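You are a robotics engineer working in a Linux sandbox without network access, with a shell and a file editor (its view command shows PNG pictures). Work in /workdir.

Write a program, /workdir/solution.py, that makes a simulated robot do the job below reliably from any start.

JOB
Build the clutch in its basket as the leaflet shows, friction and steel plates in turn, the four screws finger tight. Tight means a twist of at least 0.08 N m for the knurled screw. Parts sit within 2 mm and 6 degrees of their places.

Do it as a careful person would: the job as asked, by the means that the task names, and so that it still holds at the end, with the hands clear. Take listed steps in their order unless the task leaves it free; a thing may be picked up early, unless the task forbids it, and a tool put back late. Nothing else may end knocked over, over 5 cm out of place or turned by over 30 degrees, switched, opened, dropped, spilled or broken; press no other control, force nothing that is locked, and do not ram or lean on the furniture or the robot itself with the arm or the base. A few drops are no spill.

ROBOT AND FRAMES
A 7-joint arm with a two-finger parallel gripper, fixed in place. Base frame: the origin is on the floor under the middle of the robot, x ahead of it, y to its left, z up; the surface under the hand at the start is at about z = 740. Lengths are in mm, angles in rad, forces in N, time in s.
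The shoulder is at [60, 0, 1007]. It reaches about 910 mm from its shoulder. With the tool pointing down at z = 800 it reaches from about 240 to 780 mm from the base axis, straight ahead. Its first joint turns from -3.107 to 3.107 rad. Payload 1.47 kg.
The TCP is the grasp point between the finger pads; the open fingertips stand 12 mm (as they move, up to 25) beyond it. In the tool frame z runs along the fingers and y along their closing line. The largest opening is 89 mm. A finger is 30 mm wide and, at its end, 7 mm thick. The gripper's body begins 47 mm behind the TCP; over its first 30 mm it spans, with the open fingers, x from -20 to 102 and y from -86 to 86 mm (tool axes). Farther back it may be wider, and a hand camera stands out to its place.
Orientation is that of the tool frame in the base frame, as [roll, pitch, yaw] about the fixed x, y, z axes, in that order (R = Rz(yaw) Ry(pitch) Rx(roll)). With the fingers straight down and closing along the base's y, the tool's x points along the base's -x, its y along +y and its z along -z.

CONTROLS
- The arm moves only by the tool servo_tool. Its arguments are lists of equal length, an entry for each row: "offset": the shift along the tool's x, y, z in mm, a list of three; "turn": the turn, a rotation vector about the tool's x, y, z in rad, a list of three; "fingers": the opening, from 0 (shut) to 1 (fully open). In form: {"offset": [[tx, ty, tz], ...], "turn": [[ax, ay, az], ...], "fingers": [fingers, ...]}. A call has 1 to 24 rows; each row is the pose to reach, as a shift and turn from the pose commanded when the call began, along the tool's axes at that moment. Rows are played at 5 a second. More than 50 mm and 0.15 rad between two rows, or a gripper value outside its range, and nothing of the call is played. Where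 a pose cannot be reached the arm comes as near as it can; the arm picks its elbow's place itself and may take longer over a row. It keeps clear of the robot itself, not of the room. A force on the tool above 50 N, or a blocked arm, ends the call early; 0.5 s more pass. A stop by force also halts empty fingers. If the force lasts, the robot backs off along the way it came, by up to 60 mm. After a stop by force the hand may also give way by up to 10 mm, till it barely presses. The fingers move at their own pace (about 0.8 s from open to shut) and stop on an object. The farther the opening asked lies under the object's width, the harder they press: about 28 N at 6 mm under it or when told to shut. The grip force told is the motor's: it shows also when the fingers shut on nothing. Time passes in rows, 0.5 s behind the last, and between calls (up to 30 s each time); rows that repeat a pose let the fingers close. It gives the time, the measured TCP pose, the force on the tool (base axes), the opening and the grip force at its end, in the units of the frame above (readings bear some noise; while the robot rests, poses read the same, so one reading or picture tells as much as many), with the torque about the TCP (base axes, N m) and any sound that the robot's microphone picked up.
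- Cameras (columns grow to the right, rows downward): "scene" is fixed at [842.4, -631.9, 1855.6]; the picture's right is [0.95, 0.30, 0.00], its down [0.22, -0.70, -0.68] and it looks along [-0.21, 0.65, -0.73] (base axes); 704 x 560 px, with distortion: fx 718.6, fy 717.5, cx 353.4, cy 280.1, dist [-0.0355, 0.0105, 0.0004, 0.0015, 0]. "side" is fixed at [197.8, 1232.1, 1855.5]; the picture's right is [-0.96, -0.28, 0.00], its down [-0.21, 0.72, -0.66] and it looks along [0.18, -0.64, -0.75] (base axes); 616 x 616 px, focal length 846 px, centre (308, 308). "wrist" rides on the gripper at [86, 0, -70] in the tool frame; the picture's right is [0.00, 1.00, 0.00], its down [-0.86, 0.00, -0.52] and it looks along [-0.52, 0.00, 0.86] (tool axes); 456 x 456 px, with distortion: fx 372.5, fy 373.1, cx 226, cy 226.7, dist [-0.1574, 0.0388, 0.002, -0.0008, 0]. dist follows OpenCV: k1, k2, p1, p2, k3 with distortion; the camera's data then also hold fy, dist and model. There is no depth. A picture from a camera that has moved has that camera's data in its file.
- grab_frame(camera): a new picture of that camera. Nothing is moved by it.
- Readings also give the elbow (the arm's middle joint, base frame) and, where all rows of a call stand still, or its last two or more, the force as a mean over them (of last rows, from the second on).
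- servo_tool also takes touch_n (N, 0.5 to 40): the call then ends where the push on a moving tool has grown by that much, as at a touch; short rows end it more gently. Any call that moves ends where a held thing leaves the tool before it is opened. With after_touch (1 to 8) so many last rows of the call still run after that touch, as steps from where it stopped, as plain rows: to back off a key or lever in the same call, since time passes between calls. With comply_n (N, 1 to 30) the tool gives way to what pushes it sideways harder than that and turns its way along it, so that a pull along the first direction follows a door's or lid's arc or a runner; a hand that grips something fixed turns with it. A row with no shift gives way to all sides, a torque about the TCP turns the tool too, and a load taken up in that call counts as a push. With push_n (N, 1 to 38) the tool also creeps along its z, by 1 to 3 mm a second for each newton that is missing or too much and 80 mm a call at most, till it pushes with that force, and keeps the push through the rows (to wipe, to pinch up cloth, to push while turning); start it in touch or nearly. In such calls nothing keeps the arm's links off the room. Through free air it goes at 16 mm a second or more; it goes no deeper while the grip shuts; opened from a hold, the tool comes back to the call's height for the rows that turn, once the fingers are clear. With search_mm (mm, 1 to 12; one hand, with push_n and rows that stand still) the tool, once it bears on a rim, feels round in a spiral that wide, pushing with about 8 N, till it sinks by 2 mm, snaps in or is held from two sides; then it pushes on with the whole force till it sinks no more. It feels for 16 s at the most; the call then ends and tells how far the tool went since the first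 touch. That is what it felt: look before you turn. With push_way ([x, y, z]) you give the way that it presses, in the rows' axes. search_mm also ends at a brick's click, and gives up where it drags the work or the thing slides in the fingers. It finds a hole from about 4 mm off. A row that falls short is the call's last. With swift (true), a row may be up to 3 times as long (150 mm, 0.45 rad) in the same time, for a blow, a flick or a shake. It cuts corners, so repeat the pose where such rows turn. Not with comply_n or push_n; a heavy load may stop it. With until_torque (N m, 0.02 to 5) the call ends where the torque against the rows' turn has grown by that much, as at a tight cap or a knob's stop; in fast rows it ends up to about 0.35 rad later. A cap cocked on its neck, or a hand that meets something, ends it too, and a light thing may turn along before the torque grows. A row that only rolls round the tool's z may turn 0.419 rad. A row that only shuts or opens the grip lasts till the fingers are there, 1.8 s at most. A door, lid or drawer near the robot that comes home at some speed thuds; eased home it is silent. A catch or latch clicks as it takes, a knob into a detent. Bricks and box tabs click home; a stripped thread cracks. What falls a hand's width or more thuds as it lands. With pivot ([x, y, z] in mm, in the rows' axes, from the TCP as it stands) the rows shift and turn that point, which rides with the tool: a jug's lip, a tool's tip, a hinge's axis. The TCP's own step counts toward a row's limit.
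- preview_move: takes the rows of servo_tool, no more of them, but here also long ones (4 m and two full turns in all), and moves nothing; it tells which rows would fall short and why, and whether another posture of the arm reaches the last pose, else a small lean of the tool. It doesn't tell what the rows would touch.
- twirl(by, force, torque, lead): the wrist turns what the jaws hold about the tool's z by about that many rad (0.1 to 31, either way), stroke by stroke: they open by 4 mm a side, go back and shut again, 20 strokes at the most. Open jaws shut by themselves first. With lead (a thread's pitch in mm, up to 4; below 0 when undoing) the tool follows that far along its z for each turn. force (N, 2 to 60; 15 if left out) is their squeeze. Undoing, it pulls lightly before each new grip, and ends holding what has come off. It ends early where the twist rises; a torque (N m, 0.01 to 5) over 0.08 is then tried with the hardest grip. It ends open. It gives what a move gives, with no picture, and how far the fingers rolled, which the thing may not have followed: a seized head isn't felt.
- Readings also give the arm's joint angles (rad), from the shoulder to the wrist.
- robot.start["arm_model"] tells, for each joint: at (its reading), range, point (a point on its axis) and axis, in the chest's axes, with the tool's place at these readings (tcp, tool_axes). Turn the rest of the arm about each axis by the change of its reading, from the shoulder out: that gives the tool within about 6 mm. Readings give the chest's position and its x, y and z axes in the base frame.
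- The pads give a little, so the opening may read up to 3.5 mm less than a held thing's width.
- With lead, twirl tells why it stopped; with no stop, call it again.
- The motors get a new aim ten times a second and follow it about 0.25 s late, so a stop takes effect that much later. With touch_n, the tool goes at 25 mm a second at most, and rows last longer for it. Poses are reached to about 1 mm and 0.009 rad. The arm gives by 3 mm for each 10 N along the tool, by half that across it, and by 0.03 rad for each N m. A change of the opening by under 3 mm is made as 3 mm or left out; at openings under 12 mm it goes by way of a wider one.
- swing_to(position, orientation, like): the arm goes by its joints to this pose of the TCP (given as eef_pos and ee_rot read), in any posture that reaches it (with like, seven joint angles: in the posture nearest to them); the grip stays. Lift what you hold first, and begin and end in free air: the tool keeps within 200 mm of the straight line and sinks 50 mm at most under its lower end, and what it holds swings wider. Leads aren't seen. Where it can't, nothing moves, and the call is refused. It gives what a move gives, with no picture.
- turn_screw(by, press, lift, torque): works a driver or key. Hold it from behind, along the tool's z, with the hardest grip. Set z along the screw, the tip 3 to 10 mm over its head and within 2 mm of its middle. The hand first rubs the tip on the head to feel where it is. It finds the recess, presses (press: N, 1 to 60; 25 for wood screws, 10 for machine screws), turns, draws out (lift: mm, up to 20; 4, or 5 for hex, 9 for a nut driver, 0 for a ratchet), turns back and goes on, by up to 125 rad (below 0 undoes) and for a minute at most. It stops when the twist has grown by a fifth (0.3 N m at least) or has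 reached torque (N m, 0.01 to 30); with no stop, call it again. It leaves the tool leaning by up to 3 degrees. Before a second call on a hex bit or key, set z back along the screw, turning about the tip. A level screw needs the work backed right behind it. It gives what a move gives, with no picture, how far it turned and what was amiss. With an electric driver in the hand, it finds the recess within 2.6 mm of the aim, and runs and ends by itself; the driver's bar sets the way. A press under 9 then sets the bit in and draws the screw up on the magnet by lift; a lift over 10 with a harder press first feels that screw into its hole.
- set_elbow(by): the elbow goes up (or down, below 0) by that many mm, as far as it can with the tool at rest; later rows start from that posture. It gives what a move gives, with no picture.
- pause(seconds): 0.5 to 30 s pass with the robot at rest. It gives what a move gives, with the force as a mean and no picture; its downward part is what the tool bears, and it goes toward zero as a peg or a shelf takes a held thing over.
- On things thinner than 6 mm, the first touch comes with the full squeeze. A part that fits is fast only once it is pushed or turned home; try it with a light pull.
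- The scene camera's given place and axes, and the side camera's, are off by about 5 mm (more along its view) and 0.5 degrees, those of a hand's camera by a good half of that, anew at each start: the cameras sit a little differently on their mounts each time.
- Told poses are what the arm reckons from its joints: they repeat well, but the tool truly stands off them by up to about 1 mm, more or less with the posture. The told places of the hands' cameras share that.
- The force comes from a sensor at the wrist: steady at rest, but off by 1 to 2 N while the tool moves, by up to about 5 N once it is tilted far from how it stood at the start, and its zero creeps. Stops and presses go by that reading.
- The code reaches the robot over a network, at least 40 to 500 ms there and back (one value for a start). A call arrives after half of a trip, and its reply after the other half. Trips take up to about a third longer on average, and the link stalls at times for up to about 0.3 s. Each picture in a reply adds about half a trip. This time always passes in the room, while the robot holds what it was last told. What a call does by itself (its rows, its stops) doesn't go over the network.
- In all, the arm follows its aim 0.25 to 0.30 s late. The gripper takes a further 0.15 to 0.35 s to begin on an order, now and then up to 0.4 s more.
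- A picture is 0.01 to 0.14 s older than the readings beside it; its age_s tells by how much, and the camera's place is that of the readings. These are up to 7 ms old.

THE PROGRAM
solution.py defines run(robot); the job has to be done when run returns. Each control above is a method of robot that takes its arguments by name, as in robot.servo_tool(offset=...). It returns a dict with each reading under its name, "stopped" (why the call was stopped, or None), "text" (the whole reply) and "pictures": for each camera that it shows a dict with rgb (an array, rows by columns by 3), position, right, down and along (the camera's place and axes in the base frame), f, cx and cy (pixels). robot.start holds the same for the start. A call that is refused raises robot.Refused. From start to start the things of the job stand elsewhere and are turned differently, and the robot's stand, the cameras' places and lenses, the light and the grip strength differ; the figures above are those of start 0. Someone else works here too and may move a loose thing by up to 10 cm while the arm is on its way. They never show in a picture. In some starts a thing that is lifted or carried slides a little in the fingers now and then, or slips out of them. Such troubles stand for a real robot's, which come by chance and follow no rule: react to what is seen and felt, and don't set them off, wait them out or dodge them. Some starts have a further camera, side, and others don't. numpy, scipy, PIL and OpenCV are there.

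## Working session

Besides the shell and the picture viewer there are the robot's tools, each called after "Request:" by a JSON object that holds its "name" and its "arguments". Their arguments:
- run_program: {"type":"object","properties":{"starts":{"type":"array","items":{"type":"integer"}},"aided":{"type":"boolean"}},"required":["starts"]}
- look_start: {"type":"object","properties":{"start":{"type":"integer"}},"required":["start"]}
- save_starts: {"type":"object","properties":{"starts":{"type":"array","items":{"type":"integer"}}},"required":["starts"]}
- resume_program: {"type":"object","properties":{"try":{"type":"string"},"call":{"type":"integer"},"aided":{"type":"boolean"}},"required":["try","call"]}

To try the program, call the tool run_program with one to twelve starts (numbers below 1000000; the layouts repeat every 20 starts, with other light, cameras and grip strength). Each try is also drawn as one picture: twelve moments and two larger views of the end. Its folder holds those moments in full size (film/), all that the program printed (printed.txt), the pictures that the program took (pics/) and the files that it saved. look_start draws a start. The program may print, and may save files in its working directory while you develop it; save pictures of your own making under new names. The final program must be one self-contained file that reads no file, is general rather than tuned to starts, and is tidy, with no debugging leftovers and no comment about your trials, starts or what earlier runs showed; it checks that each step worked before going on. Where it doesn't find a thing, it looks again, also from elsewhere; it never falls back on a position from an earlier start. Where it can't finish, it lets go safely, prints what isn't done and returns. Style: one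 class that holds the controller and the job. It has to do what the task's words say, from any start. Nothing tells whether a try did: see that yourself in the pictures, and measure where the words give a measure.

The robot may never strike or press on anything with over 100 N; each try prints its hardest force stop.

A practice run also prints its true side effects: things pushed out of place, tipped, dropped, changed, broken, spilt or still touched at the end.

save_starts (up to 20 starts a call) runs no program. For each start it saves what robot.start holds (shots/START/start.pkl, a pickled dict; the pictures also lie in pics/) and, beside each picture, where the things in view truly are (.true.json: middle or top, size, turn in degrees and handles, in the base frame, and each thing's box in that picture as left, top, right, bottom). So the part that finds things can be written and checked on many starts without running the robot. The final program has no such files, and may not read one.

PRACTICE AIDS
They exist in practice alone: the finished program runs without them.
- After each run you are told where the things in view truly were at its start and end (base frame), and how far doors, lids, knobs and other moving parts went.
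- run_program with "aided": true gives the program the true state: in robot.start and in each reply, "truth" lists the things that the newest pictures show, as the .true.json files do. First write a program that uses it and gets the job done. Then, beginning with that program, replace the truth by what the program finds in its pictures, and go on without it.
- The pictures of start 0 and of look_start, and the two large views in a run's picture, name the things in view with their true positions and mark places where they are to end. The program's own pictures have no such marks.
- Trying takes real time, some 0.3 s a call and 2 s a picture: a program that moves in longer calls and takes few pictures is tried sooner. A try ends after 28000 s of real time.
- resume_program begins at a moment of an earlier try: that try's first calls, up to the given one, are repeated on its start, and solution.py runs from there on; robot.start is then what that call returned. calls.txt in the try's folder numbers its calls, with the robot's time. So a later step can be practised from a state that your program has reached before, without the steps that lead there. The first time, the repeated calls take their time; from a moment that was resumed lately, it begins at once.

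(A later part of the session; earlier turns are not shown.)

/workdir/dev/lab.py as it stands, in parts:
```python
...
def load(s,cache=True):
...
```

Request:
{"name": "run_program", "arguments": {"starts": [72,73,74,75,76,77,78,79,82,85]}}

```text
start 72: the program ran to its end; ended at 2760 s after 1413 calls; force stops 0; side effects: none; picture: runs/039_start72/film.png
truly, at the start (base frame, mm): thrust washer middle [432.0, 458.0, 758.0], turned -45.0 degrees; clutch hub middle [384.0, 239.0, 761.0], turned 47.0 degrees; friction plate middle [97.0, 539.0, 757.0], turned -27.0 degrees; steel plate middle [574.0, 54.0, 757.0], turned -48.0 degrees; friction plate middle [191.0, 428.0, 757.0], turned -23.0 degrees; steel plate middle [673.0, -54.0, 757.0], turned -41.0 degrees; friction plate middle [216.0, 640.0, 757.0], turned -19.0 degrees; steel plate middle [788.0, 52.0, 757.0], turned -34.0 degrees; friction plate middle [310.0, 529.0, 757.0], turned -15.0 degrees; push pin middle [848.0, 255.0, 763.0], turned 44.0 degrees; thrust bearing middle [649.0, 328.0, 769.0], turned -44.0 degrees; pressure plate middle [690.0, 159.0, 761.0], turned -43.0 degrees; clutch spring middle [273.0, 298.0, 763.0], turned -45.0 degrees; clutch spring middle [348.0, 325.0, 755.0], turned -69.0 degrees; clutch spring middle [469.0, 440.0, 756.0], turned 45.0 degrees; clutch spring middle [368.0, 370.0, 763.0], turned 82.0 degrees
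truly, at the end (base frame, mm): thrust washer middle [516.0, 360.0, 786.0], turned -130.0 degrees; clutch hub middle [516.0, 360.0, 809.0], turned 45.0 degrees; friction plate middle [516.0, 361.0, 794.0], turned -135.0 degrees; steel plate middle [516.0, 360.0, 801.0], turned 45.0 degrees; friction plate middle [516.0, 361.0, 798.0], turned -90.0 degrees; steel plate middle [516.0, 360.0, 796.0], turned 45.0 degrees; friction plate middle [516.0, 361.0, 803.0], turned -90.0 degrees; steel plate middle [516.0, 360.0, 806.0], turned 45.0 degrees; friction plate middle [516.0, 361.0, 808.0], turned -90.0 degrees; push pin middle [516.0, 360.0, 812.0], turned 29.0 degrees; thrust bearing middle [516.0, 360.0, 810.0], turned -34.0 degrees; pressure plate middle [516.0, 360.0, 812.0], turned -44.0 degrees; clutch spring middle [516.0, 387.0, 814.0], turned -11.0 degrees; clutch spring middle [542.0, 361.0, 814.0], turned -114.0 degrees; clutch spring middle [489.0, 360.0, 814.0], turned -130.0 degrees; clutch spring middle [516.0, 334.0, 814.0], turned 125.0 degrees
The clutch is built and its four screws are tight.

start 73: the program ran to its end; ended at 2489 s after 1507 calls; force stops 0; side effects: none; picture: runs/039_start73/film.png
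truly, at the start (base frame, mm): thrust washer middle [132.0, 579.0, 758.0], turned 0.0 degrees; clutch hub middle [274.0, 406.0, 761.0], turned -24.0 degrees; friction plate middle [-137.0, 397.0, 757.0], turned 18.0 degrees; steel plate middle [510.0, 423.0, 757.0], turned 4.0 degrees; friction plate middle [8.0, 386.0, 757.0], turned 22.0 degrees; steel plate middle [656.0, 432.0, 757.0], turned 11.0 degrees; friction plate middle [-125.0, 553.0, 757.0], turned 26.0 degrees; steel plate middle [646.0, 588.0, 757.0], turned 18.0 degrees; friction plate middle [21.0, 541.0, 757.0], turned 30.0 degrees; push pin middle [455.0, 309.0, 763.0], turned -32.0 degrees; thrust bearing middle [388.0, 610.0, 769.0], turned 0.0 degrees; pressure plate middle [501.0, 579.0, 761.0], turned 9.0 degrees; clutch spring middle [351.0, 524.0, 757.0], turned -165.0 degrees; clutch spring middle [169.0, 685.0, 755.0], turned -31.0 degrees; clutch spring middle [165.0, 324.0, 755.0], turned -15.0 degrees; clutch spring middle [295.0, 300.0, 755.0], turned 120.0 degrees
truly, at the end (base frame, mm): thrust washer middle [261.0, 570.0, 786.0], turned 72.0 degrees; clutch hub middle [260.0, 570.0, 809.0], turned 1.0 degrees; friction plate middle [260.0, 570.0, 798.0], turned -89.0 degrees; steel plate middle [260.0, 570.0, 801.0], turned 61.0 degrees; friction plate middle [260.0, 570.0, 794.0], turned -89.0 degrees; steel plate middle [260.0, 570.0, 796.0], turned 91.0 degrees; friction plate middle [260.0, 570.0, 803.0], turned -89.0 degrees; friction plate middle [260.0, 570.0, 808.0], turned -45.0 degrees; push pin middle [261.0, 570.0, 812.0], turned -31.0 degrees; thrust bearing middle [261.0, 570.0, 810.0], turned 36.0 degrees; pressure plate middle [261.0, 570.0, 812.0], turned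 92.0 degrees; clutch spring middle [242.0, 550.0, 814.0], turned -167.0 degrees; clutch spring middle [278.0, 589.0, 814.0], turned -56.0 degrees; clutch spring middle [280.0, 551.0, 814.0], turned 47.0 degrees; clutch spring middle [241.0, 588.0, 814.0], turned -160.0 degrees; knurled screw middle [280.0, 551.0, 829.0], turned -88.0 degrees
The clutch is built and its four screws are tight.

start 74: the program ran to its end; ended at 2544 s after 1599 calls; force stops 0; side effects: none; picture: runs/039_start74/film.png
truly, at the start (base frame, mm): thrust washer middle [538.0, 351.0, 758.0], turned -45.0 degrees; clutch hub middle [498.0, 130.0, 761.0], turned -35.0 degrees; friction plate middle [192.0, 426.0, 757.0], turned -23.0 degrees; steel plate middle [699.0, -22.0, 757.0], turned -45.0 degrees; friction plate middle [294.0, 321.0, 757.0], turned -19.0 degrees; steel plate middle [802.0, -125.0, 757.0], turned -38.0 degrees; friction plate middle [304.0, 534.0, 757.0], turned -15.0 degrees; steel plate middle [912.0, -14.0, 757.0], turned -31.0 degrees; friction plate middle [406.0, 429.0, 757.0], turned -11.0 degrees; push pin middle [757.0, 277.0, 763.0], turned -37.0 degrees; thrust bearing middle [733.0, 171.0, 769.0], turned -47.0 degrees; pressure plate middle [808.0, 88.0, 761.0], turned -40.0 degrees; clutch spring middle [385.0, 113.0, 755.0], turned 153.0 degrees; clutch spring middle [423.0, 182.0, 749.0], turned -135.0 degrees; clutch spring middle [491.0, 233.0, 748.0], turned -132.0 degrees; clutch spring middle [544.0, 296.0, 755.0], turned 68.0 degrees
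truly, at the end (base frame, mm): thrust washer middle [623.0, 254.0, 786.0], turned 47.0 degrees; clutch hub middle [622.0, 254.0, 809.0], turned -45.0 degrees; friction plate middle [622.0, 255.0, 794.0], turned -134.0 degrees; steel plate middle [622.0, 254.0, 801.0], turned 46.0 degrees; friction plate middle [622.0, 255.0, 798.0], turned -134.0 degrees; steel plate middle [622.0, 254.0, 796.0], turned 46.0 degrees; friction plate middle [622.0, 255.0, 808.0], turned -134.0 degrees; steel plate middle [622.0, 254.0, 806.0], turned 46.0 degrees; friction plate middle [622.0, 255.0, 803.0], turned -89.0 degrees; push pin middle [623.0, 254.0, 812.0], turned -44.0 degrees; thrust bearing middle [623.0, 254.0, 810.0], turned -11.0 degrees; pressure plate middle [623.0, 254.0, 812.0], turned 46.0 degrees; clutch spring middle [596.0, 254.0, 814.0], turned 140.0 degrees; clutch spring middle [649.0, 255.0, 814.0], turned 127.0 degrees; clutch spring middle [622.0, 281.0, 814.0], turned -97.0 degrees; clutch spring middle [623.0, 228.0, 814.0], turned -168.0 degrees
The clutch is built and its four screws are tight.

start 75: the program ran to its end; ended at 2643 s after 1442 calls; force stops 0; side effects: none; picture: runs/039_start75/film.png
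truly, at the start (base frame, mm): thrust washer middle [432.0, 387.0, 758.0], turned -45.0 degrees; clutch hub middle [404.0, 157.0, 761.0], turned -40.0 degrees; friction plate middle [131.0, 443.0, 757.0], turned -23.0 degrees; steel plate middle [597.0, -4.0, 757.0], turned -44.0 degrees; friction plate middle [234.0, 340.0, 757.0], turned -19.0 degrees; steel plate middle [702.0, -106.0, 757.0], turned -37.0 degrees; friction plate middle [241.0, 554.0, 757.0], turned -15.0 degrees; steel plate middle [811.0, 6.0, 757.0], turned -30.0 degrees; friction plate middle [344.0, 450.0, 757.0], turned -11.0 degrees; push pin middle [539.0, 436.0, 763.0], turned 131.0 degrees; thrust bearing middle [651.0, 201.0, 769.0], turned -48.0 degrees; pressure plate middle [706.0, 107.0, 761.0], turned -39.0 degrees; clutch spring middle [337.0, 228.0, 755.0], turned -128.0 degrees; clutch spring middle [398.0, 251.0, 749.0], turned -81.0 degrees; clutch spring middle [535.0, 170.0, 748.0], turned 44.0 degrees; clutch spring middle [93.0, 324.0, 755.0], turned 94.0 degrees
truly, at the end (base frame, mm): thrust washer middle [517.0, 290.0, 786.0], turned -136.0 degrees; clutch hub middle [516.0, 290.0, 809.0], turned -44.0 degrees; friction plate middle [516.0, 290.0, 794.0], turned -134.0 degrees; steel plate middle [516.0, 290.0, 801.0], turned 46.0 degrees; friction plate middle [516.0, 290.0, 798.0], turned -134.0 degrees; steel plate middle [516.0, 290.0, 796.0], turned 46.0 degrees; friction plate middle [516.0, 290.0, 808.0], turned -135.0 degrees; steel plate middle [516.0, 290.0, 806.0], turned 46.0 degrees; friction plate middle [516.0, 290.0, 803.0], turned -90.0 degrees; push pin middle [516.0, 290.0, 812.0], turned 146.0 degrees; thrust bearing middle [517.0, 289.0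, 810.0], turned -21.0 degrees; pressure plate middle [516.0, 290.0, 812.0], turned -43.0 degrees; clutch spring middle [516.0, 263.0, 814.0], turned -79.0 degrees; clutch spring middle [542.0, 291.0, 814.0], turned -166.0 degrees; clutch spring middle [515.0, 317.0, 814.0], turned 56.0 degrees; clutch spring middle [489.0, 289.0, 814.0], turned 8.0 degrees
The clutch is built and its four screws are tight.

start 76: the program ran to its end; ended at 2323 s after 1404 calls; force stops 0; side effects: none; picture: runs/039_start76/film.png
truly, at the start (base frame, mm): thrust washer middle [467.0, 422.0, 758.0], turned -45.0 degrees; clutch hub middle [450.0, 194.0, 761.0], turned -118.0 degrees; friction plate middle [143.0, 489.0, 757.0], turned -22.0 degrees; steel plate middle [607.0, 46.0, 757.0], turned -48.0 degrees; friction plate middle [247.0, 387.0, 757.0], turned -18.0 degrees; steel plate middle [704.0, -63.0, 757.0], turned -41.0 degrees; friction plate middle [252.0, 601.0, 757.0], turned -14.0 degrees; steel plate middle [820.0, 41.0, 757.0], turned -34.0 degrees; friction plate middle [356.0, 498.0, 757.0], turned -10.0 degrees; push pin middle [781.0, 269.0, 763.0], turned 154.0 degrees; thrust bearing middle [670.0, 263.0, 769.0], turned -45.0 degrees; pressure plate middle [723.0, 150.0, 761.0], turned -43.0 degrees; clutch spring middle [348.0, 244.0, 755.0], turned 141.0 degrees; clutch spring middle [577.0, 224.0, 757.0], turned -128.0 degrees; clutch spring middle [671.0, 399.0, 755.0], turned -45.0 degrees; clutch spring middle [692.0, 315.0, 755.0], turned -165.0 degrees
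truly, at the end (base frame, mm): thrust washer middle [552.0, 325.0, 786.0], turned -150.0 degrees; clutch hub middle [551.0, 325.0, 809.0], turned -135.0 degrees; friction plate middle [552.0, 325.0, 794.0], turned -135.0 degrees; steel plate middle [551.0, 325.0, 801.0], turned 46.0 degrees; friction plate middle [552.0, 325.0, 798.0], turned -90.0 degrees; steel plate middle [551.0, 325.0, 796.0], turned 46.0 degrees; friction plate middle [552.0, 325.0, 808.0], turned -90.0 degrees; steel plate middle [551.0, 325.0, 806.0], turned 46.0 degrees; friction plate middle [552.0, 325.0, 803.0], turned -90.0 degrees; push pin middle [552.0, 325.0, 812.0], turned 133.0 degrees; thrust bearing middle [551.0, 325.0, 810.0], turned -14.0 degrees; pressure plate middle [551.0, 325.0, 812.0], turned -43.0 degrees; clutch spring middle [550.0, 352.0, 814.0], turned -168.0 degrees; clutch spring middle [525.0, 324.0, 814.0], turned -123.0 degrees; clutch spring middle [552.0, 299.0, 814.0], turned 12.0 degrees; clutch spring middle [578.0, 326.0, 814.0], turned 169.0 degrees
The clutch is built and its four screws are tight.

start 77: the program ran to its end; ended at 2240 s after 1348 calls; force stops 0; side effects: none; picture: runs/039_start77/film.png
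truly, at the start (base frame, mm): thrust washer middle [467.0, 422.0, 758.0], turned -45.0 degrees; clutch hub middle [453.0, 197.0, 761.0], turned -151.0 degrees; friction plate middle [149.0, 500.0, 757.0], turned -26.0 degrees; steel plate middle [606.0, 14.0, 757.0], turned -39.0 degrees; friction plate middle [246.0, 391.0, 757.0], turned -22.0 degrees; steel plate middle [720.0, -77.0, 757.0], turned -32.0 degrees; friction plate middle [266.0, 603.0, 757.0], turned -18.0 degrees; steel plate middle [818.0, 44.0, 757.0], turned -25.0 degrees; friction plate middle [363.0, 494.0, 757.0], turned -14.0 degrees; push pin middle [686.0, 389.0, 763.0], turned 124.0 degrees; thrust bearing middle [670.0, 263.0, 769.0], turned -45.0 degrees; pressure plate middle [704.0, 136.0, 761.0], turned -34.0 degrees; clutch spring middle [308.0, 263.0, 763.0], turned -45.0 degrees; clutch spring middle [453.0, 357.0, 753.0], turned 103.0 degrees; clutch spring middle [630.0, 428.0, 755.0], turned 22.0 degrees; clutch spring middle [359.0, 242.0, 755.0], turned 147.0 degrees
truly, at the end (base frame, mm): thrust washer middle [552.0, 325.0, 786.0], turned -148.0 degrees; clutch hub middle [552.0, 326.0, 809.0], turned -134.0 degrees; friction plate middle [552.0, 325.0, 794.0], turned -135.0 degrees; steel plate middle [551.0, 326.0, 801.0], turned 46.0 degrees; friction plate middle [552.0, 325.0, 798.0], turned -90.0 degrees; steel plate middle [551.0, 326.0, 796.0], turned 46.0 degrees; friction plate middle [552.0, 325.0, 808.0], turned -90.0 degrees; steel plate middle [551.0, 326.0, 806.0], turned 46.0 degrees; friction plate middle [552.0, 325.0, 803.0], turned -90.0 degrees; push pin middle [551.0, 325.0, 812.0], turned 99.0 degrees; thrust bearing middle [551.0, 325.0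, 810.0], turned -39.0 degrees; pressure plate middle [551.0, 326.0, 812.0], turned -43.0 degrees; clutch spring middle [524.0, 325.0, 814.0], turned -87.0 degrees; clutch spring middle [552.0, 299.0, 814.0], turned 34.0 degrees; clutch spring middle [551.0, 352.0, 814.0], turned 81.0 degrees; clutch spring middle [578.0, 327.0, 814.0], turned 104.0 degrees
The clutch is built and its four screws are tight.

start 78: the program ran to its end; ended at 2693 s after 1555 calls; force stops 0; side effects: none; picture: runs/039_start78/film.png
truly, at the start (base frame, mm): thrust washer middle [432.0, 387.0, 758.0], turned -45.0 degrees; clutch hub middle [385.0, 168.0, 761.0], turned -44.0 degrees; friction plate middle [111.0, 434.0, 757.0], turned -18.0 degrees; steel plate middle [584.0, 11.0, 757.0], turned -44.0 degrees; friction plate middle [223.0, 340.0, 757.0], turned -14.0 degrees; steel plate middle [689.0, -90.0, 757.0], turned -37.0 degrees; friction plate middle [212.0, 554.0, 757.0], turned -10.0 degrees; steel plate middle [798.0, 22.0, 757.0], turned -30.0 degrees; friction plate middle [323.0, 460.0, 757.0], turned -6.0 degrees; push pin middle [695.0, 328.0, 763.0], turned -110.0 degrees; thrust bearing middle [623.0, 204.0, 769.0], turned -45.0 degrees; pressure plate middle [693.0, 123.0, 761.0], turned -39.0 degrees; clutch spring middle [273.0, 228.0, 763.0], turned -45.0 degrees; clutch spring middle [468.0, 370.0, 756.0], turned -112.0 degrees; clutch spring middle [337.0, 230.0, 748.0], turned 44.0 degrees; clutch spring middle [607.0, 392.0, 755.0], turned -89.0 degrees
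truly, at the end (base frame, mm): thrust washer middle [516.0, 290.0, 786.0], turned -138.0 degrees; clutch hub middle [516.0, 290.0, 809.0], turned -46.0 degrees; friction plate middle [516.0, 290.0, 794.0], turned -135.0 degrees; steel plate middle [516.0, 290.0, 796.0], turned 45.0 degrees; friction plate middle [516.0, 290.0, 798.0], turned -90.0 degrees; steel plate middle [516.0, 290.0, 801.0], turned 45.0 degrees; friction plate middle [516.0, 290.0, 808.0], turned -90.0 degrees; steel plate middle [516.0, 290.0, 806.0], turned 45.0 degrees; friction plate middle [516.0, 290.0, 803.0], turned -90.0 degrees; push pin middle [516.0, 290.0, 812.0], turned 133.0 degrees; thrust bearing middle [515.0, 289.0, 810.0], turned -11.0 degrees; pressure plate middle [516.0, 290.0, 812.0], turned -44.0 degrees; clutch spring middle [516.0, 263.0, 814.0], turned -10.0 degrees; clutch spring middle [490.0, 289.0, 814.0], turned 79.0 degrees; clutch spring middle [543.0, 290.0, 814.0], turned 145.0 degrees; clutch spring middle [516.0, 316.0, 814.0], turned -31.0 degrees
The clutch is built and its four screws are tight.

start 79: the program ran to its end; ended at 2647 s after 1462 calls; force stops 0; side effects: none; picture: runs/039_start79/film.png
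truly, at the start (base frame, mm): thrust washer middle [467.0, 422.0, 758.0], turned -45.0 degrees; clutch hub middle [422.0, 223.0, 761.0], turned 132.0 degrees; friction plate middle [135.0, 527.0, 757.0], turned -33.0 degrees; steel plate middle [669.0, 93.0, 757.0], turned -55.0 degrees; friction plate middle [219.0, 407.0, 757.0], turned -29.0 degrees; steel plate middle [753.0, -26.0, 757.0], turned -48.0 degrees; friction plate middle [263.0, 616.0, 757.0], turned -25.0 degrees; steel plate middle [881.0, 64.0, 757.0], turned -41.0 degrees; friction plate middle [346.0, 497.0, 757.0], turned -21.0 degrees; push pin middle [495.0, 171.0, 763.0], turned 115.0 degrees; thrust bearing middle [674.0, 253.0, 769.0], turned -46.0 degrees; pressure plate middle [797.0, 183.0, 761.0], turned -50.0 degrees; clutch spring middle [471.0, 134.0, 755.0], turned -72.0 degrees; clutch spring middle [574.0, 499.0, 755.0], turned 52.0 degrees; clutch spring middle [487.0, 396.0, 757.0], turned -147.0 degrees; clutch spring middle [737.0, 353.0, 755.0], turned 109.0 degrees
truly, at the end (base frame, mm): thrust washer middle [552.0, 325.0, 786.0], turned -141.0 degrees; clutch hub middle [551.0, 325.0, 809.0], turned -134.0 degrees; friction plate middle [552.0, 325.0, 794.0], turned -135.0 degrees; steel plate middle [551.0, 325.0, 801.0], turned 46.0 degrees; friction plate middle [552.0, 325.0, 798.0], turned -135.0 degrees; steel plate middle [551.0, 325.0, 796.0], turned 46.0 degrees; friction plate middle [552.0, 325.0, 803.0], turned -135.0 degrees; steel plate middle [551.0, 325.0, 806.0], turned -44.0 degrees; friction plate middle [552.0, 325.0, 808.0], turned -90.0 degrees; push pin middle [552.0, 325.0, 812.0], turned 101.0 degrees; thrust bearing middle [551.0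, 325.0, 810.0], turned -23.0 degrees; pressure plate middle [551.0, 325.0, 812.0], turned -44.0 degrees; clutch spring middle [578.0, 326.0, 814.0], turned -79.0 degrees; clutch spring middle [552.0, 299.0, 814.0], turned 157.0 degrees; clutch spring middle [524.0, 324.0, 814.0], turned 111.0 degrees; clutch spring middle [551.0, 352.0, 814.0], turned 136.0 degrees
The clutch is built and its four screws are tight.

start 82: the program ran to its end; ended at 2526 s after 1436 calls; force stops 0; side effects: none; picture: runs/039_start82/film.png
truly, at the start (base frame, mm): thrust washer middle [397.0, 422.0, 758.0], turned -45.0 degrees; clutch hub middle [366.0, 215.0, 761.0], turned -33.0 degrees; friction plate middle [73.0, 480.0, 757.0], turned -19.0 degrees; steel plate middle [533.0, 6.0, 757.0], turned -46.0 degrees; friction plate middle [182.0, 383.0, 757.0], turned -15.0 degrees; steel plate middle [635.0, -99.0, 757.0], turned -39.0 degrees; friction plate middle [176.0, 597.0, 757.0], turned -11.0 degrees; steel plate middle [746.0, 10.0, 757.0], turned -32.0 degrees; friction plate middle [285.0, 500.0, 757.0], turned -7.0 degrees; push pin middle [629.0, 322.0, 763.0], turned -41.0 degrees; thrust bearing middle [611.0, 248.0, 769.0], turned -41.0 degrees; pressure plate middle [644.0, 115.0, 761.0], turned -41.0 degrees; clutch spring middle [216.0, 211.0, 755.0], turned -159.0 degrees; clutch spring middle [332.0, 279.0, 748.0], turned 41.0 degrees; clutch spring middle [554.0, 349.0, 765.0], turned -117.0 degrees; clutch spring middle [281.0, 280.0, 763.0], turned -74.0 degrees
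truly, at the end (base frame, mm): thrust washer middle [481.0, 325.0, 786.0], turned -133.0 degrees; clutch hub middle [481.0, 325.0, 809.0], turned -45.0 degrees; friction plate middle [481.0, 325.0, 794.0], turned -135.0 degrees; steel plate middle [481.0, 325.0, 796.0], turned 46.0 degrees; friction plate middle [481.0, 325.0, 798.0], turned -89.0 degrees; steel plate middle [481.0, 325.0, 801.0], turned 46.0 degrees; friction plate middle [481.0, 325.0, 808.0], turned -90.0 degrees; steel plate middle [481.0, 325.0, 806.0], turned 46.0 degrees; friction plate middle [481.0, 325.0, 803.0], turned -90.0 degrees; push pin middle [481.0, 325.0, 812.0], turned -74.0 degrees; thrust bearing middle [481.0, 326.0, 810.0], turned -11.0 degrees; pressure plate middle [481.0, 326.0, 812.0], turned -44.0 degrees; clutch spring middle [481.0, 299.0, 814.0], turned -125.0 degrees; clutch spring middle [508.0, 326.0, 814.0], turned -56.0 degrees; clutch spring middle [454.0, 325.0, 814.0], turned 9.0 degrees; clutch spring middle [480.0, 352.0, 814.0], turned -32.0 degrees
The clutch is built and its four screws are tight.

start 85: the program ran to its end; ended at 2614 s after 1537 calls; force stops 0; side effects: none; picture: runs/039_start85/film.png
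truly, at the start (base frame, mm): thrust washer middle [544.0, 366.0, 758.0], turned -46.0 degrees; clutch hub middle [478.0, 92.0, 761.0], turned -16.0 degrees; friction plate middle [213.0, 426.0, 757.0], turned -21.0 degrees; steel plate middle [672.0, -28.0, 757.0], turned -45.0 degrees; friction plate middle [318.0, 325.0, 757.0], turned -17.0 degrees; steel plate middle [776.0, -131.0, 757.0], turned -38.0 degrees; friction plate middle [321.0, 538.0, 757.0], turned -13.0 degrees; steel plate middle [886.0, -21.0, 757.0], turned -31.0 degrees; friction plate middle [426.0, 437.0, 757.0], turned -9.0 degrees; push pin middle [673.0, 379.0, 763.0], turned -45.0 degrees; thrust bearing middle [741.0, 192.0, 769.0], turned -45.0 degrees; pressure plate middle [783.0, 83.0, 761.0], turned -40.0 degrees; clutch spring middle [561.0, 164.0, 755.0], turned -72.0 degrees; clutch spring middle [419.0, 182.0, 748.0], turned -135.0 degrees; clutch spring middle [450.0, 213.0, 749.0], turned -129.0 degrees; clutch spring middle [703.0, 322.0, 748.0], turned 136.0 degrees
truly, at the end (base frame, mm): thrust washer middle [622.0, 254.0, 786.0], turned 34.0 degrees; clutch hub middle [622.0, 255.0, 809.0], turned -45.0 degrees; friction plate middle [622.0, 255.0, 794.0], turned -135.0 degrees; steel plate middle [622.0, 254.0, 801.0], turned 46.0 degrees; friction plate middle [622.0, 255.0, 798.0], turned -90.0 degrees; steel plate middle [622.0, 254.0, 796.0], turned 46.0 degrees; friction plate middle [622.0, 255.0, 808.0], turned -90.0 degrees; steel plate middle [622.0, 255.0, 806.0], turned 46.0 degrees; friction plate middle [622.0, 255.0, 803.0], turned -90.0 degrees; push pin middle [622.0, 254.0, 812.0], turned -180.0 degrees; thrust bearing middle [623.0, 254.0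, 810.0], turned 68.0 degrees; pressure plate middle [622.0, 255.0, 812.0], turned -43.0 degrees; clutch spring middle [623.0, 228.0, 814.0], turned 7.0 degrees; clutch spring middle [621.0, 282.0, 814.0], turned -123.0 degrees; clutch spring middle [595.0, 254.0, 814.0], turned -91.0 degrees; clutch spring middle [649.0, 256.0, 814.0], turned -90.0 degrees
The clutch is built and its four screws are tight.
```

```bash
cd /workdir; cat dev/ends.py; python3 dev/ends.py 039_; ls runs/039_start73; ls runs/039_start73/film; tail -5 runs/039_start73/calls.txt | cut -c1-300; for d in runs/039_*; do echo $d $(grep -c twirl $d/calls.txt); done
```

```text
"""last wrist picture of each run with a prefix"""
import sys,glob,cv2,numpy as np
out=[]
for d in sorted(glob.glob('/workdir/runs/'+sys.argv[1]+'*')):
    f=sorted(glob.glob(d+'/pics/*_wrist.png'),key=lambda f:int(f.split('/')[-1].split('_')[0]))[-1]
    im=cv2.resize(cv2.imread(f)[40:380,58:398],(300,300),interpolation=cv2.INTER_AREA); cv2.putText(im,d.split('_')[-1],(3,14),0,.5,(255,255,255),1,cv2.LINE_AA); out.append(im)
while len(out)%5: out.append(out[0]*0)
cv2.imwrite('/workdir/v/o.png',np.vstack([np.hstack(out[i:i+5]) for i in range(0,len(out),5)]))
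calls.txt
film
film.png
pics
printed.txt
solution.py
00_0s.png
01_48s.png
02_125s.png
03_238s.png
04_376s.png
05_582s.png
06_840s.png
07_1034s.png
08_1272s.png
09_1659s.png
10_2046s.png
11_2489s.png
1502 2484.7 s swing_to
1503 2485.8 s swing_to
1504 2486.9 s pause
1505 2487.1 s grab_frame
1506 2489.0 s servo_tool
runs/039_start72 5
runs/039_start73 4
runs/039_start74 4
runs/039_start75 4
runs/039_start76 8
runs/039_start77 4
runs/039_start78 4
runs/039_start79 4
runs/039_start82 4
runs/039_start85 4
```

View /workdir/v/o.png

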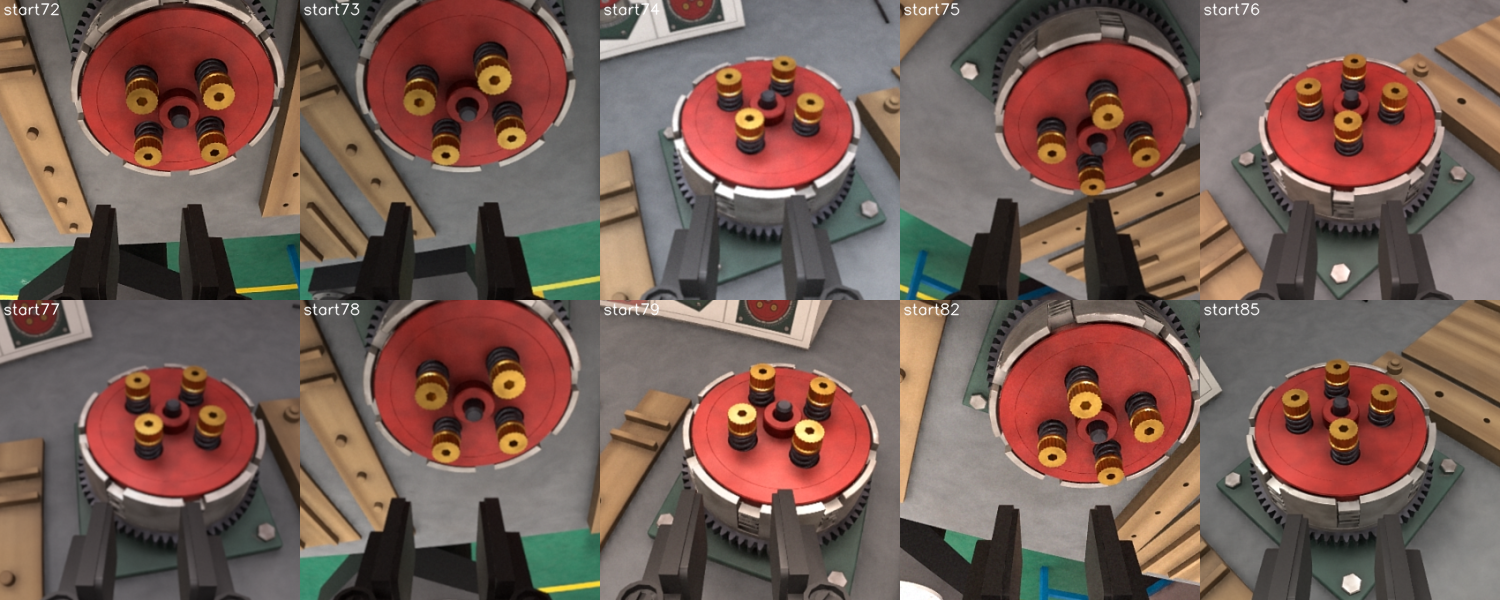

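View /workdir/runs/039_start73/film.png

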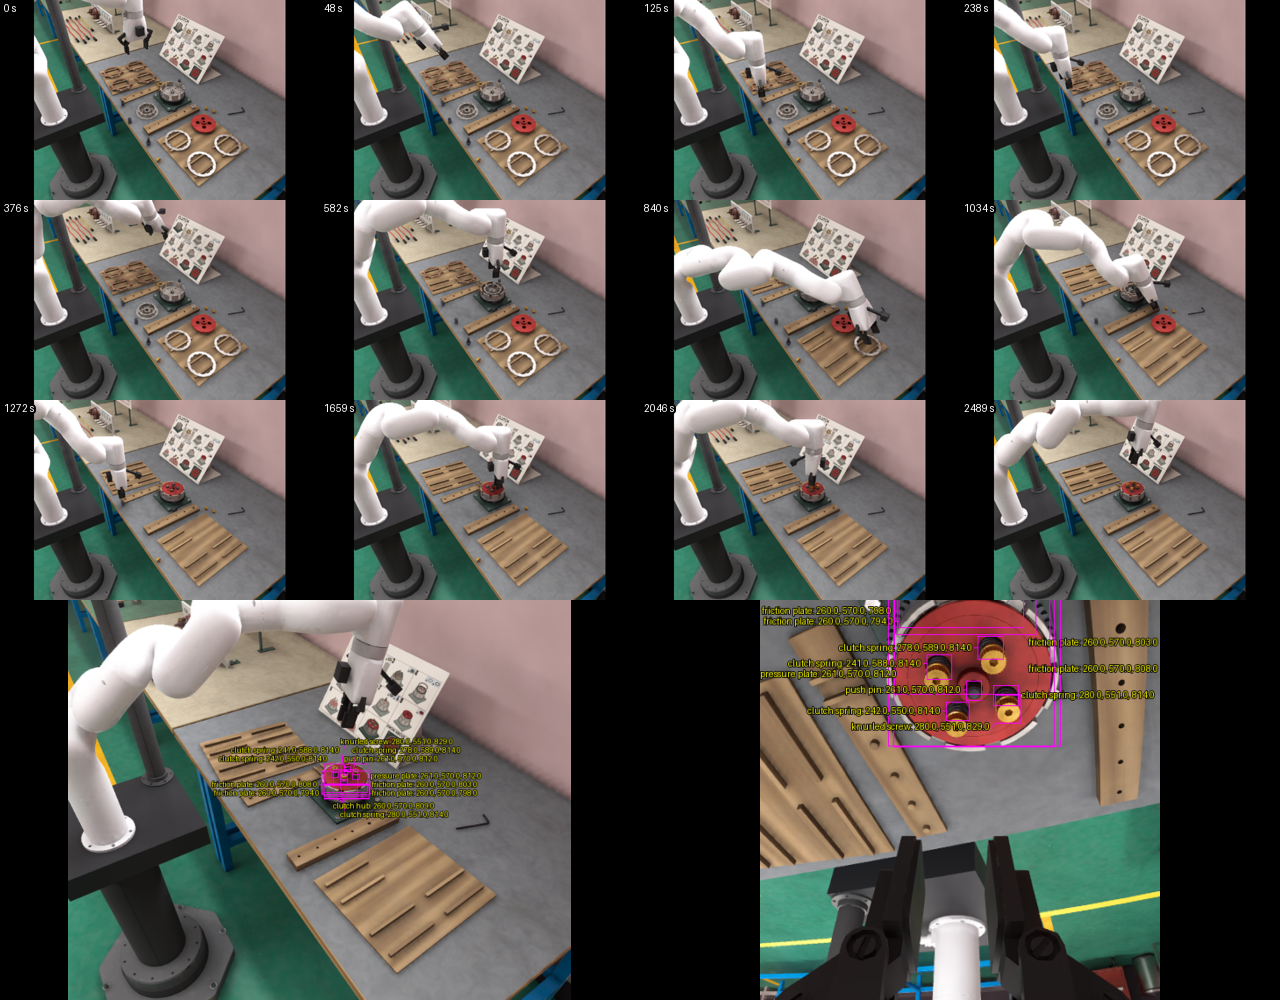

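```bash
cd /workdir; cat > dev/relook.py <<'EOF'
"""second looks in final builds, from the cameras' places"""
import sys,glob,json,numpy as np,itertools
for d in sorted(glob.glob('/workdir/runs/'+sys.argv[1]+'*')):
    fs=sorted([f for f in glob.glob(d+'/pics/*_wrist.json')],key=lambda f:int(f.split('/')[-1].split('_')[0]))
    T={int(l.split()[0]):l.split()[1] for l in open(d+'/calls.txt') if l[0].isdigit()}
    ev=[]
    for f in fs:
        j=json.load(open(f)); p=np.array(j['position']); a=np.array(j['along']); n=int(f.split('/')[-1].split('_')[0])
        k='about' if a[2]<-0.9995 and abs(p[2]-1070)<4 else 'survey' if a[2]<-0.9995 and abs(p[2]-1100)<4 else None
        ev.append((k,n,p))
    out=[]
    for k,g in itertools.groupby(ev,key=lambda e:e[0]):
        g=list(g)
        if k: out.append('%s x%d pic %d at %s'%(k,len(g),g[0][1],np.mean([e[2] for e in g],0)[:2].round()))
    print(d.split('_')[-1],len(fs),'pics |',' | '.join(out))
EOF
python3 dev/relook.py 039_; grep -n twirl runs/039_start76/calls.txt; grep -n twirl runs/039_start72/calls.txt; ls runs/039_start76/pics | tail -4; head -c 600 runs/039_start76/pics/$(ls runs/039_start76/pics | grep json | tail -1)
```

```text
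start72 204 pics | survey x10 pic 45 at [481. 324.]
start73 234 pics | survey x9 pic 42 at [296. 527.] | survey x16 pic 218 at [248. 500.]
start74 230 pics | survey x10 pic 40 at [581. 220.] | about x4 pic 962 at [665. 256.]
start75 209 pics | survey x10 pic 44 at [481. 254.]
start76 204 pics | survey x10 pic 40 at [516. 291.]
start77 199 pics | survey x10 pic 41 at [517. 290.]
start78 252 pics | survey x10 pic 38 at [481. 254.] | survey x18 pic 245 at [465. 247.]
start79 217 pics | survey x10 pic 43 at [516. 291.] | about x4 pic 243 at [430. 233.]
start82 212 pics | survey x10 pic 43 at [447. 291.]
start85 224 pics | survey x10 pic 38 at [581. 220.] | about x4 pic 690 at [706. 328.]
935:935 1398.0 s twirl
1096:1096 1708.2 s twirl
1102:1102 1733.2 s twirl
1108:1108 1753.2 s twirl
1262:1262 2047.5 s twirl
1268:1268 2068.8 s twirl
1388:1388 2289.2 s twirl
1394:1394 2311.9 s twirl
947:947 1760.1 s twirl
1110:1110 2111.5 s twirl
1122:1122 2147.3 s twirl
1243:1243 2412.1 s twirl
1399:1399 2736.7 s twirl
931_wrist.json
931_wrist.png
960_wrist.json
960_wrist.png
{"position": [651.5, 371.3, 956.8], "right": [0.542, -0.8404, -0.0006], "down": [-0.7188, -0.464, 0.5178], "along": [-0.4354, -0.2802, -0.8555], "f": 372.5, "cx": 226.0, "cy": 226.7, "fy": 373.1, "dist": [-0.1574, 0.0388, 0.002, -0.0008, 0], "model": "radial", "age_s": 0.017}
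```

```bash
cd /workdir; cat > dev/before.py <<'EOF'
import sys,glob,cv2,numpy as np
rows=[]
for a in sys.argv[1:]:
    r,n=a.split(':'); n=int(n)
    fs=sorted(glob.glob(glob.glob('/workdir/runs/'+r)[0]+'/pics/*_wrist.png'),key=lambda f:int(f.split('/')[-1].split('_')[0]))
    ns=[int(f.split('/')[-1].split('_')[0]) for f in fs]; i=ns.index(n); row=[]
    for k in range(i-4,i+2):
        im=cv2.resize(cv2.imread(fs[k]),(260,260),interpolation=cv2.INTER_AREA); cv2.putText(im,'%s %d'%(r[-2:],ns[k]),(3,14),0,.5,(255,255,255),1,cv2.LINE_AA); row.append(im)
    rows.append(np.hstack(row))
cv2.imwrite('/workdir/v/o.png',np.vstack(rows))
EOF
python3 dev/before.py 039_start74:962 039_start79:243 039_start85:690
```

```text
(no output)
```

View /workdir/v/o.png

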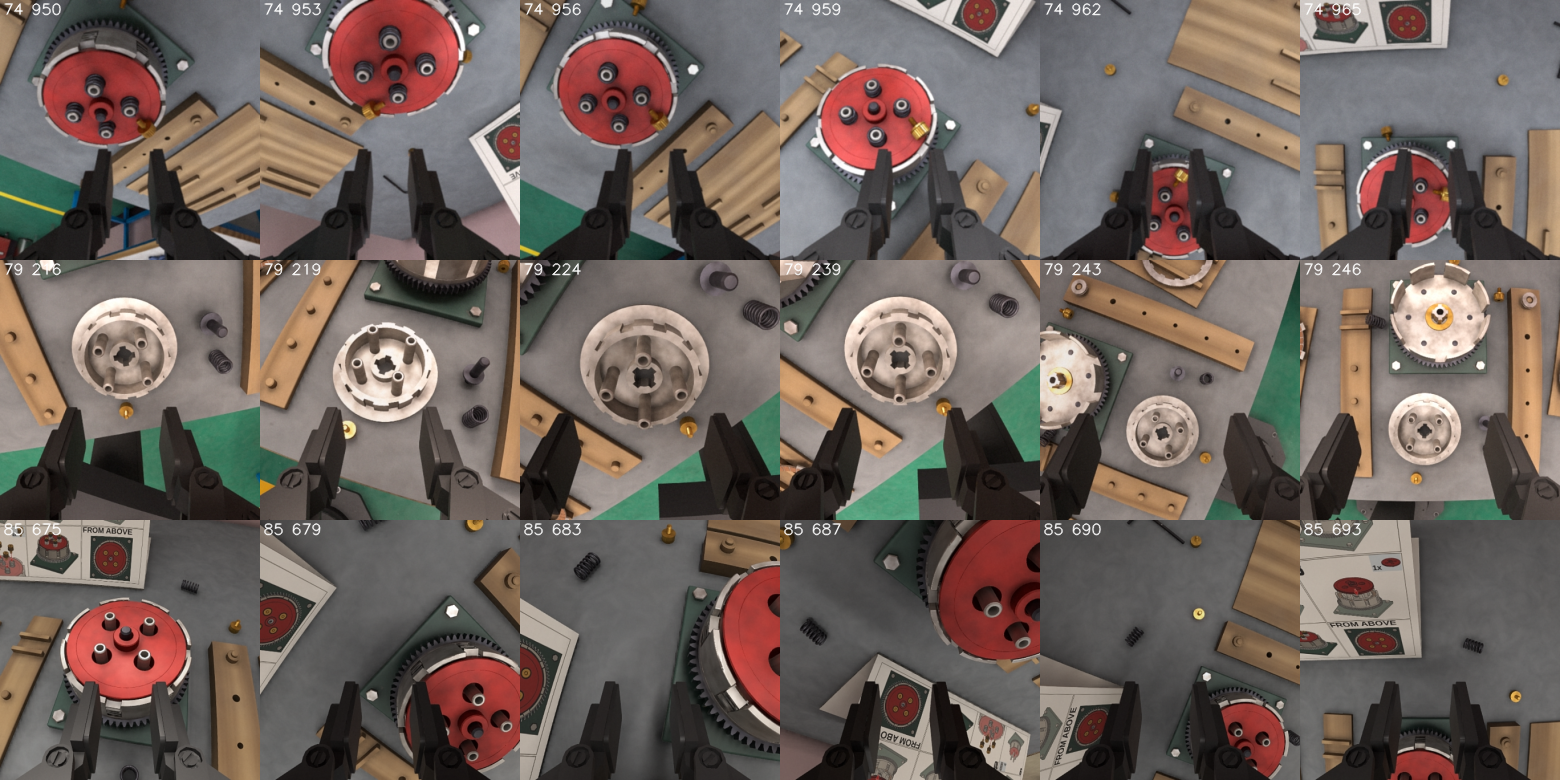

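```bash
cd /workdir; ls runs/039_start74/pics | grep wrist.png | sed 's/_wrist.png//' | sort -n | awk '$1>860 && $1<1080' | tr '\n' ' '; echo; sed -n 885,950p runs/039_start74/calls.txt | awk '{printf "%s %s %s | ", $1,$2,substr($4,1,5)}'; cat > dev/show.py <<'EOF'
import sys,glob,cv2,numpy as np
d=glob.glob('/workdir/runs/'+sys.argv[1])[0]; a,b=int(sys.argv[2]),int(sys.argv[3]); S=int(sys.argv[4]) if len(sys.argv)>4 else 380; C=1560//S
fs=sorted(glob.glob(d+'/pics/*_wrist.png'),key=lambda f:int(f.split('/')[-1].split('_')[0])); out=[]
for f in fs:
    n=int(f.split('/')[-1].split('_')[0])
    if a<=n<=b:
        im=cv2.resize(cv2.imread(f),(S,S),interpolation=cv2.INTER_AREA); cv2.putText(im,str(n),(3,14),0,.5,(255,255,255),1,cv2.LINE_AA); out.append(im)
while len(out)%C: out.append(out[0]*0)
cv2.imwrite('/workdir/v/o.png',np.vstack([np.hstack(out[i:i+C]) for i in range(0,len(out),C)]))
EOF
python3 dev/show.py 039_start74 895 950
```

```text
861 864 868 871 876 881 896 905 908 911 915 931 947 950 953 956 959 962 965 969 972 975 979 982 985 988 991 994 997 1000 1003 1006 1009 1012 1016 1019 1023 1038 1053 1058 1064 
885 1308.2 swing | 886 1309.3 swing | 887 1310.4 pause | 888 1310.5 grab_ | 889 1312.7 swing | 890 1313.8 pause | 891 1313.9 grab_ | 892 1317.2 swing | 893 1318.3 pause | 894 1318.4 grab_ | 895 1320.8 swing | 896 1321.9 pause | 897 1322.0 grab_ | 898 1324.1 swing | 899 1325.2 pause | 900 1325.3 grab_ | 901 1332.4 swing | 902 1333.5 pause | 903 1333.5 grab_ | 904 1336.6 swing | 905 1337.7 pause | 906 1337.8 grab_ | 907 1340.0 swing | 908 1341.1 pause | 909 1341.2 grab_ | 910 1343.4 swing | 911 1344.5 pause | 912 1344.6 grab_ | 913 1348.5 swing | 914 1349.6 pause | 915 1349.7 grab_ | 916 1351.0 swing | 917 1353.7 swing | 918 1354.8 pause | 919 1354.9 grab_ | 920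 1357.4 swing | 921 1358.5 pause | 922 1358.6 grab_ | 923 1364.0 swing | 924 1365.1 pause | 925 1365.2 grab_ | 926 1368.9 swing | 927 1370.0 pause | 928 1370.0 grab_ | 929 1373.7 swing | 930 1374.8 pause | 931 1374.8 grab_ | 932 1381.3 swing | 933 1382.4 pause | 934 1382.5 grab_ | 935 1384.9 swing | 936 1386.0 pause | 937 1386.1 grab_ | 938 1388.8 swing | 939 1389.9 pause | 940 1390.0 grab_ | 941 1393.6 swing | 942 1394.7 pause | 943 1394.8 grab_ | 944 1397.3 swing | 945 1398.4 pause | 946 1398.5 grab_ | 947 1401.3 swing | 948 1402.4 pause | 949 1402.5 grab_ | 950 1408.1 swing | 
```

View /workdir/v/o.png

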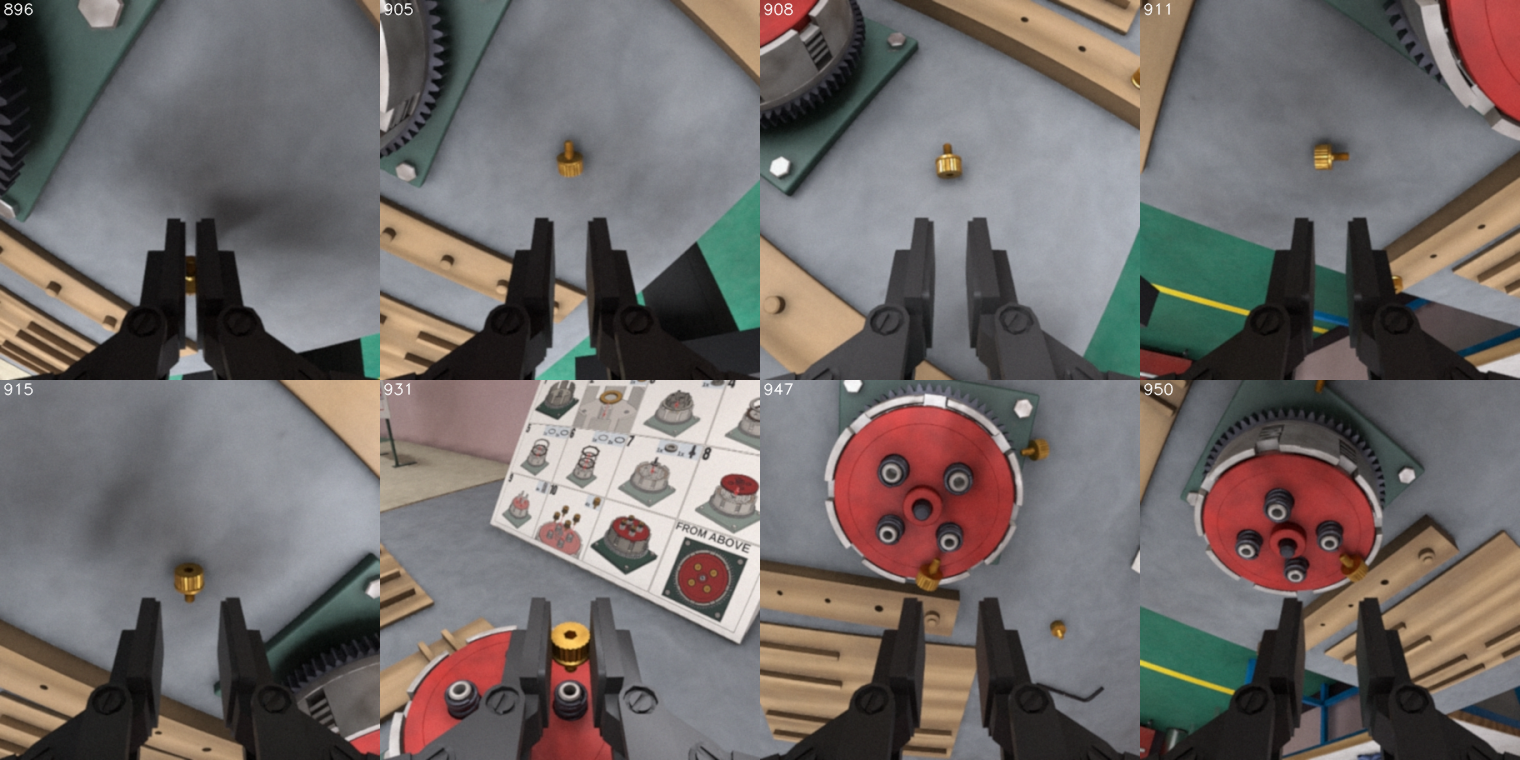

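```bash
cd /workdir; python3 - <<'EOF'
import glob
d='runs/039_start74'
ns=sorted(int(f.split('/')[-1].split('_')[0]) for f in glob.glob(d+'/pics/*_wrist.png'))
L=[l.split() for l in open(d+'/calls.txt') if l[0].isdigit()]
g=[int(l[0]) for l in L if l[3]=='grab_frame']
print(len(ns),len(g),ns[:4],g[:4]); 
m=dict(zip(ns[-len(g):],g)); print({k:m[k] for k in (881,896,905,915,931,947,950)})
a,b=m[915],m[947]
print(' | '.join('%s %s %s'%(l[0],l[1],l[3][:5]) for l in L if a<=int(l[0])<=b))
EOF
head -3 runs/039_start74/calls.txt; cat runs/039_start74/pics/931_wrist.json; cat runs/039_start74/pics/915_wrist.json; ls runs/039_start74/pics | sort -n | head -12
```

```text
230 229 [0, 4, 7, 11] [3, 6, 9, 12]
{881: 823, 896: 838, 905: 847, 915: 857, 931: 872, 947: 888, 950: 891}
857 1264.1 grab_ | 858 1265.3 servo | 859 1266.3 servo | 860 1268.8 servo | 861 1269.8 servo | 862 1270.8 servo | 863 1271.8 servo | 864 1274.0 servo | 865 1275.4 servo | 866 1276.9 servo | 867 1277.9 servo | 868 1279.3 swing | 869 1281.9 swing | 870 1283.0 swing | 871 1284.1 pause | 872 1284.2 grab_ | 873 1285.4 servo | 874 1286.7 servo | 875 1287.7 servo | 876 1288.7 servo | 877 1289.7 servo | 878 1291.5 servo | 879 1292.7 servo | 880 1294.0 servo | 881 1301.0 servo | 882 1302.6 servo | 883 1304.1 servo | 884 1305.1 servo | 885 1308.2 swing | 886 1309.3 swing | 887 1310.4 pause | 888 1310.5 grab_
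1 4.0 s swing_to
2 5.0 s pause
3 5.2 s grab_frame
{"position": [649.3, 163.0, 955.2], "right": [1.0, -0.0066, -0.0015], "down": [-0.0048, -0.5209, -0.8536], "along": [0.0048, 0.8536, -0.5209], "f": 372.5, "cx": 226.0, "cy": 226.7, "fy": 373.1, "dist": [-0.1574, 0.0388, 0.002, -0.0008, 0], "model": "radial", "age_s": 0.027}{"position": [413.2, 166.6, 883.9], "right": [0.1661, 0.9861, -0.0012], "down": [0.8174, -0.137, 0.5595], "along": [0.5516, -0.094, -0.8288], "f": 372.5, "cx": 226.0, "cy": 226.7, "fy": 373.1, "dist": [-0.1574, 0.0388, 0.002, -0.0008, 0], "model": "radial", "age_s": 0.046}000_scene.json
000_scene.png
000_side.json
000_side.png
000_wrist.json
000_wrist.png
004_wrist.json
004_wrist.png
007_wrist.json
007_wrist.png
011_wrist.json
011_wrist.png
```

```bash
cd /workdir; cat > solution.py <<'EOF'
import numpy as np
from scipy.spatial.transform import Rotation
def show(tag,r):
    print(tag,r['eef_pos'],np.round(r['ee_rot'],3),r['wrist_force'],r['ft_torque'],r['finger_gap'],r['stopped'])
def truth(robot):
    t=robot.grab_frame(camera='wrist').get('truth') or []
    for x in t:
        if x['name'] in('knurled screw','clutch spring','clutch hub') and x['centre'][2]>790: print('   ',x['name'],x['centre'],x.get('tilt'))
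def run(robot):
    s=robot.start; show('start',s); print(s['text'][:600]); truth(robot)
    A=Rotation.from_euler('xyz',s['ee_rot']).as_matrix(); print(A.round(3))
    r=robot.servo_tool(offset=[[0,0,0]]*2,turn=[[0,0,0]]*2,fingers=[8.2/88.8]*2,push_n=8,search_mm=3,push_way=(-A[2]).tolist()); show('search',r); print(r['text'][:700]); truth(robot)
    r=robot.servo_tool(offset=[[0,0,0]]*2,turn=[[0,0,0]]*2,fingers=[21.2/88.8]*2); show('open',r); truth(robot)
    r=robot.pause(seconds=2); truth(robot)
EOF
```

```text
(no output)
```

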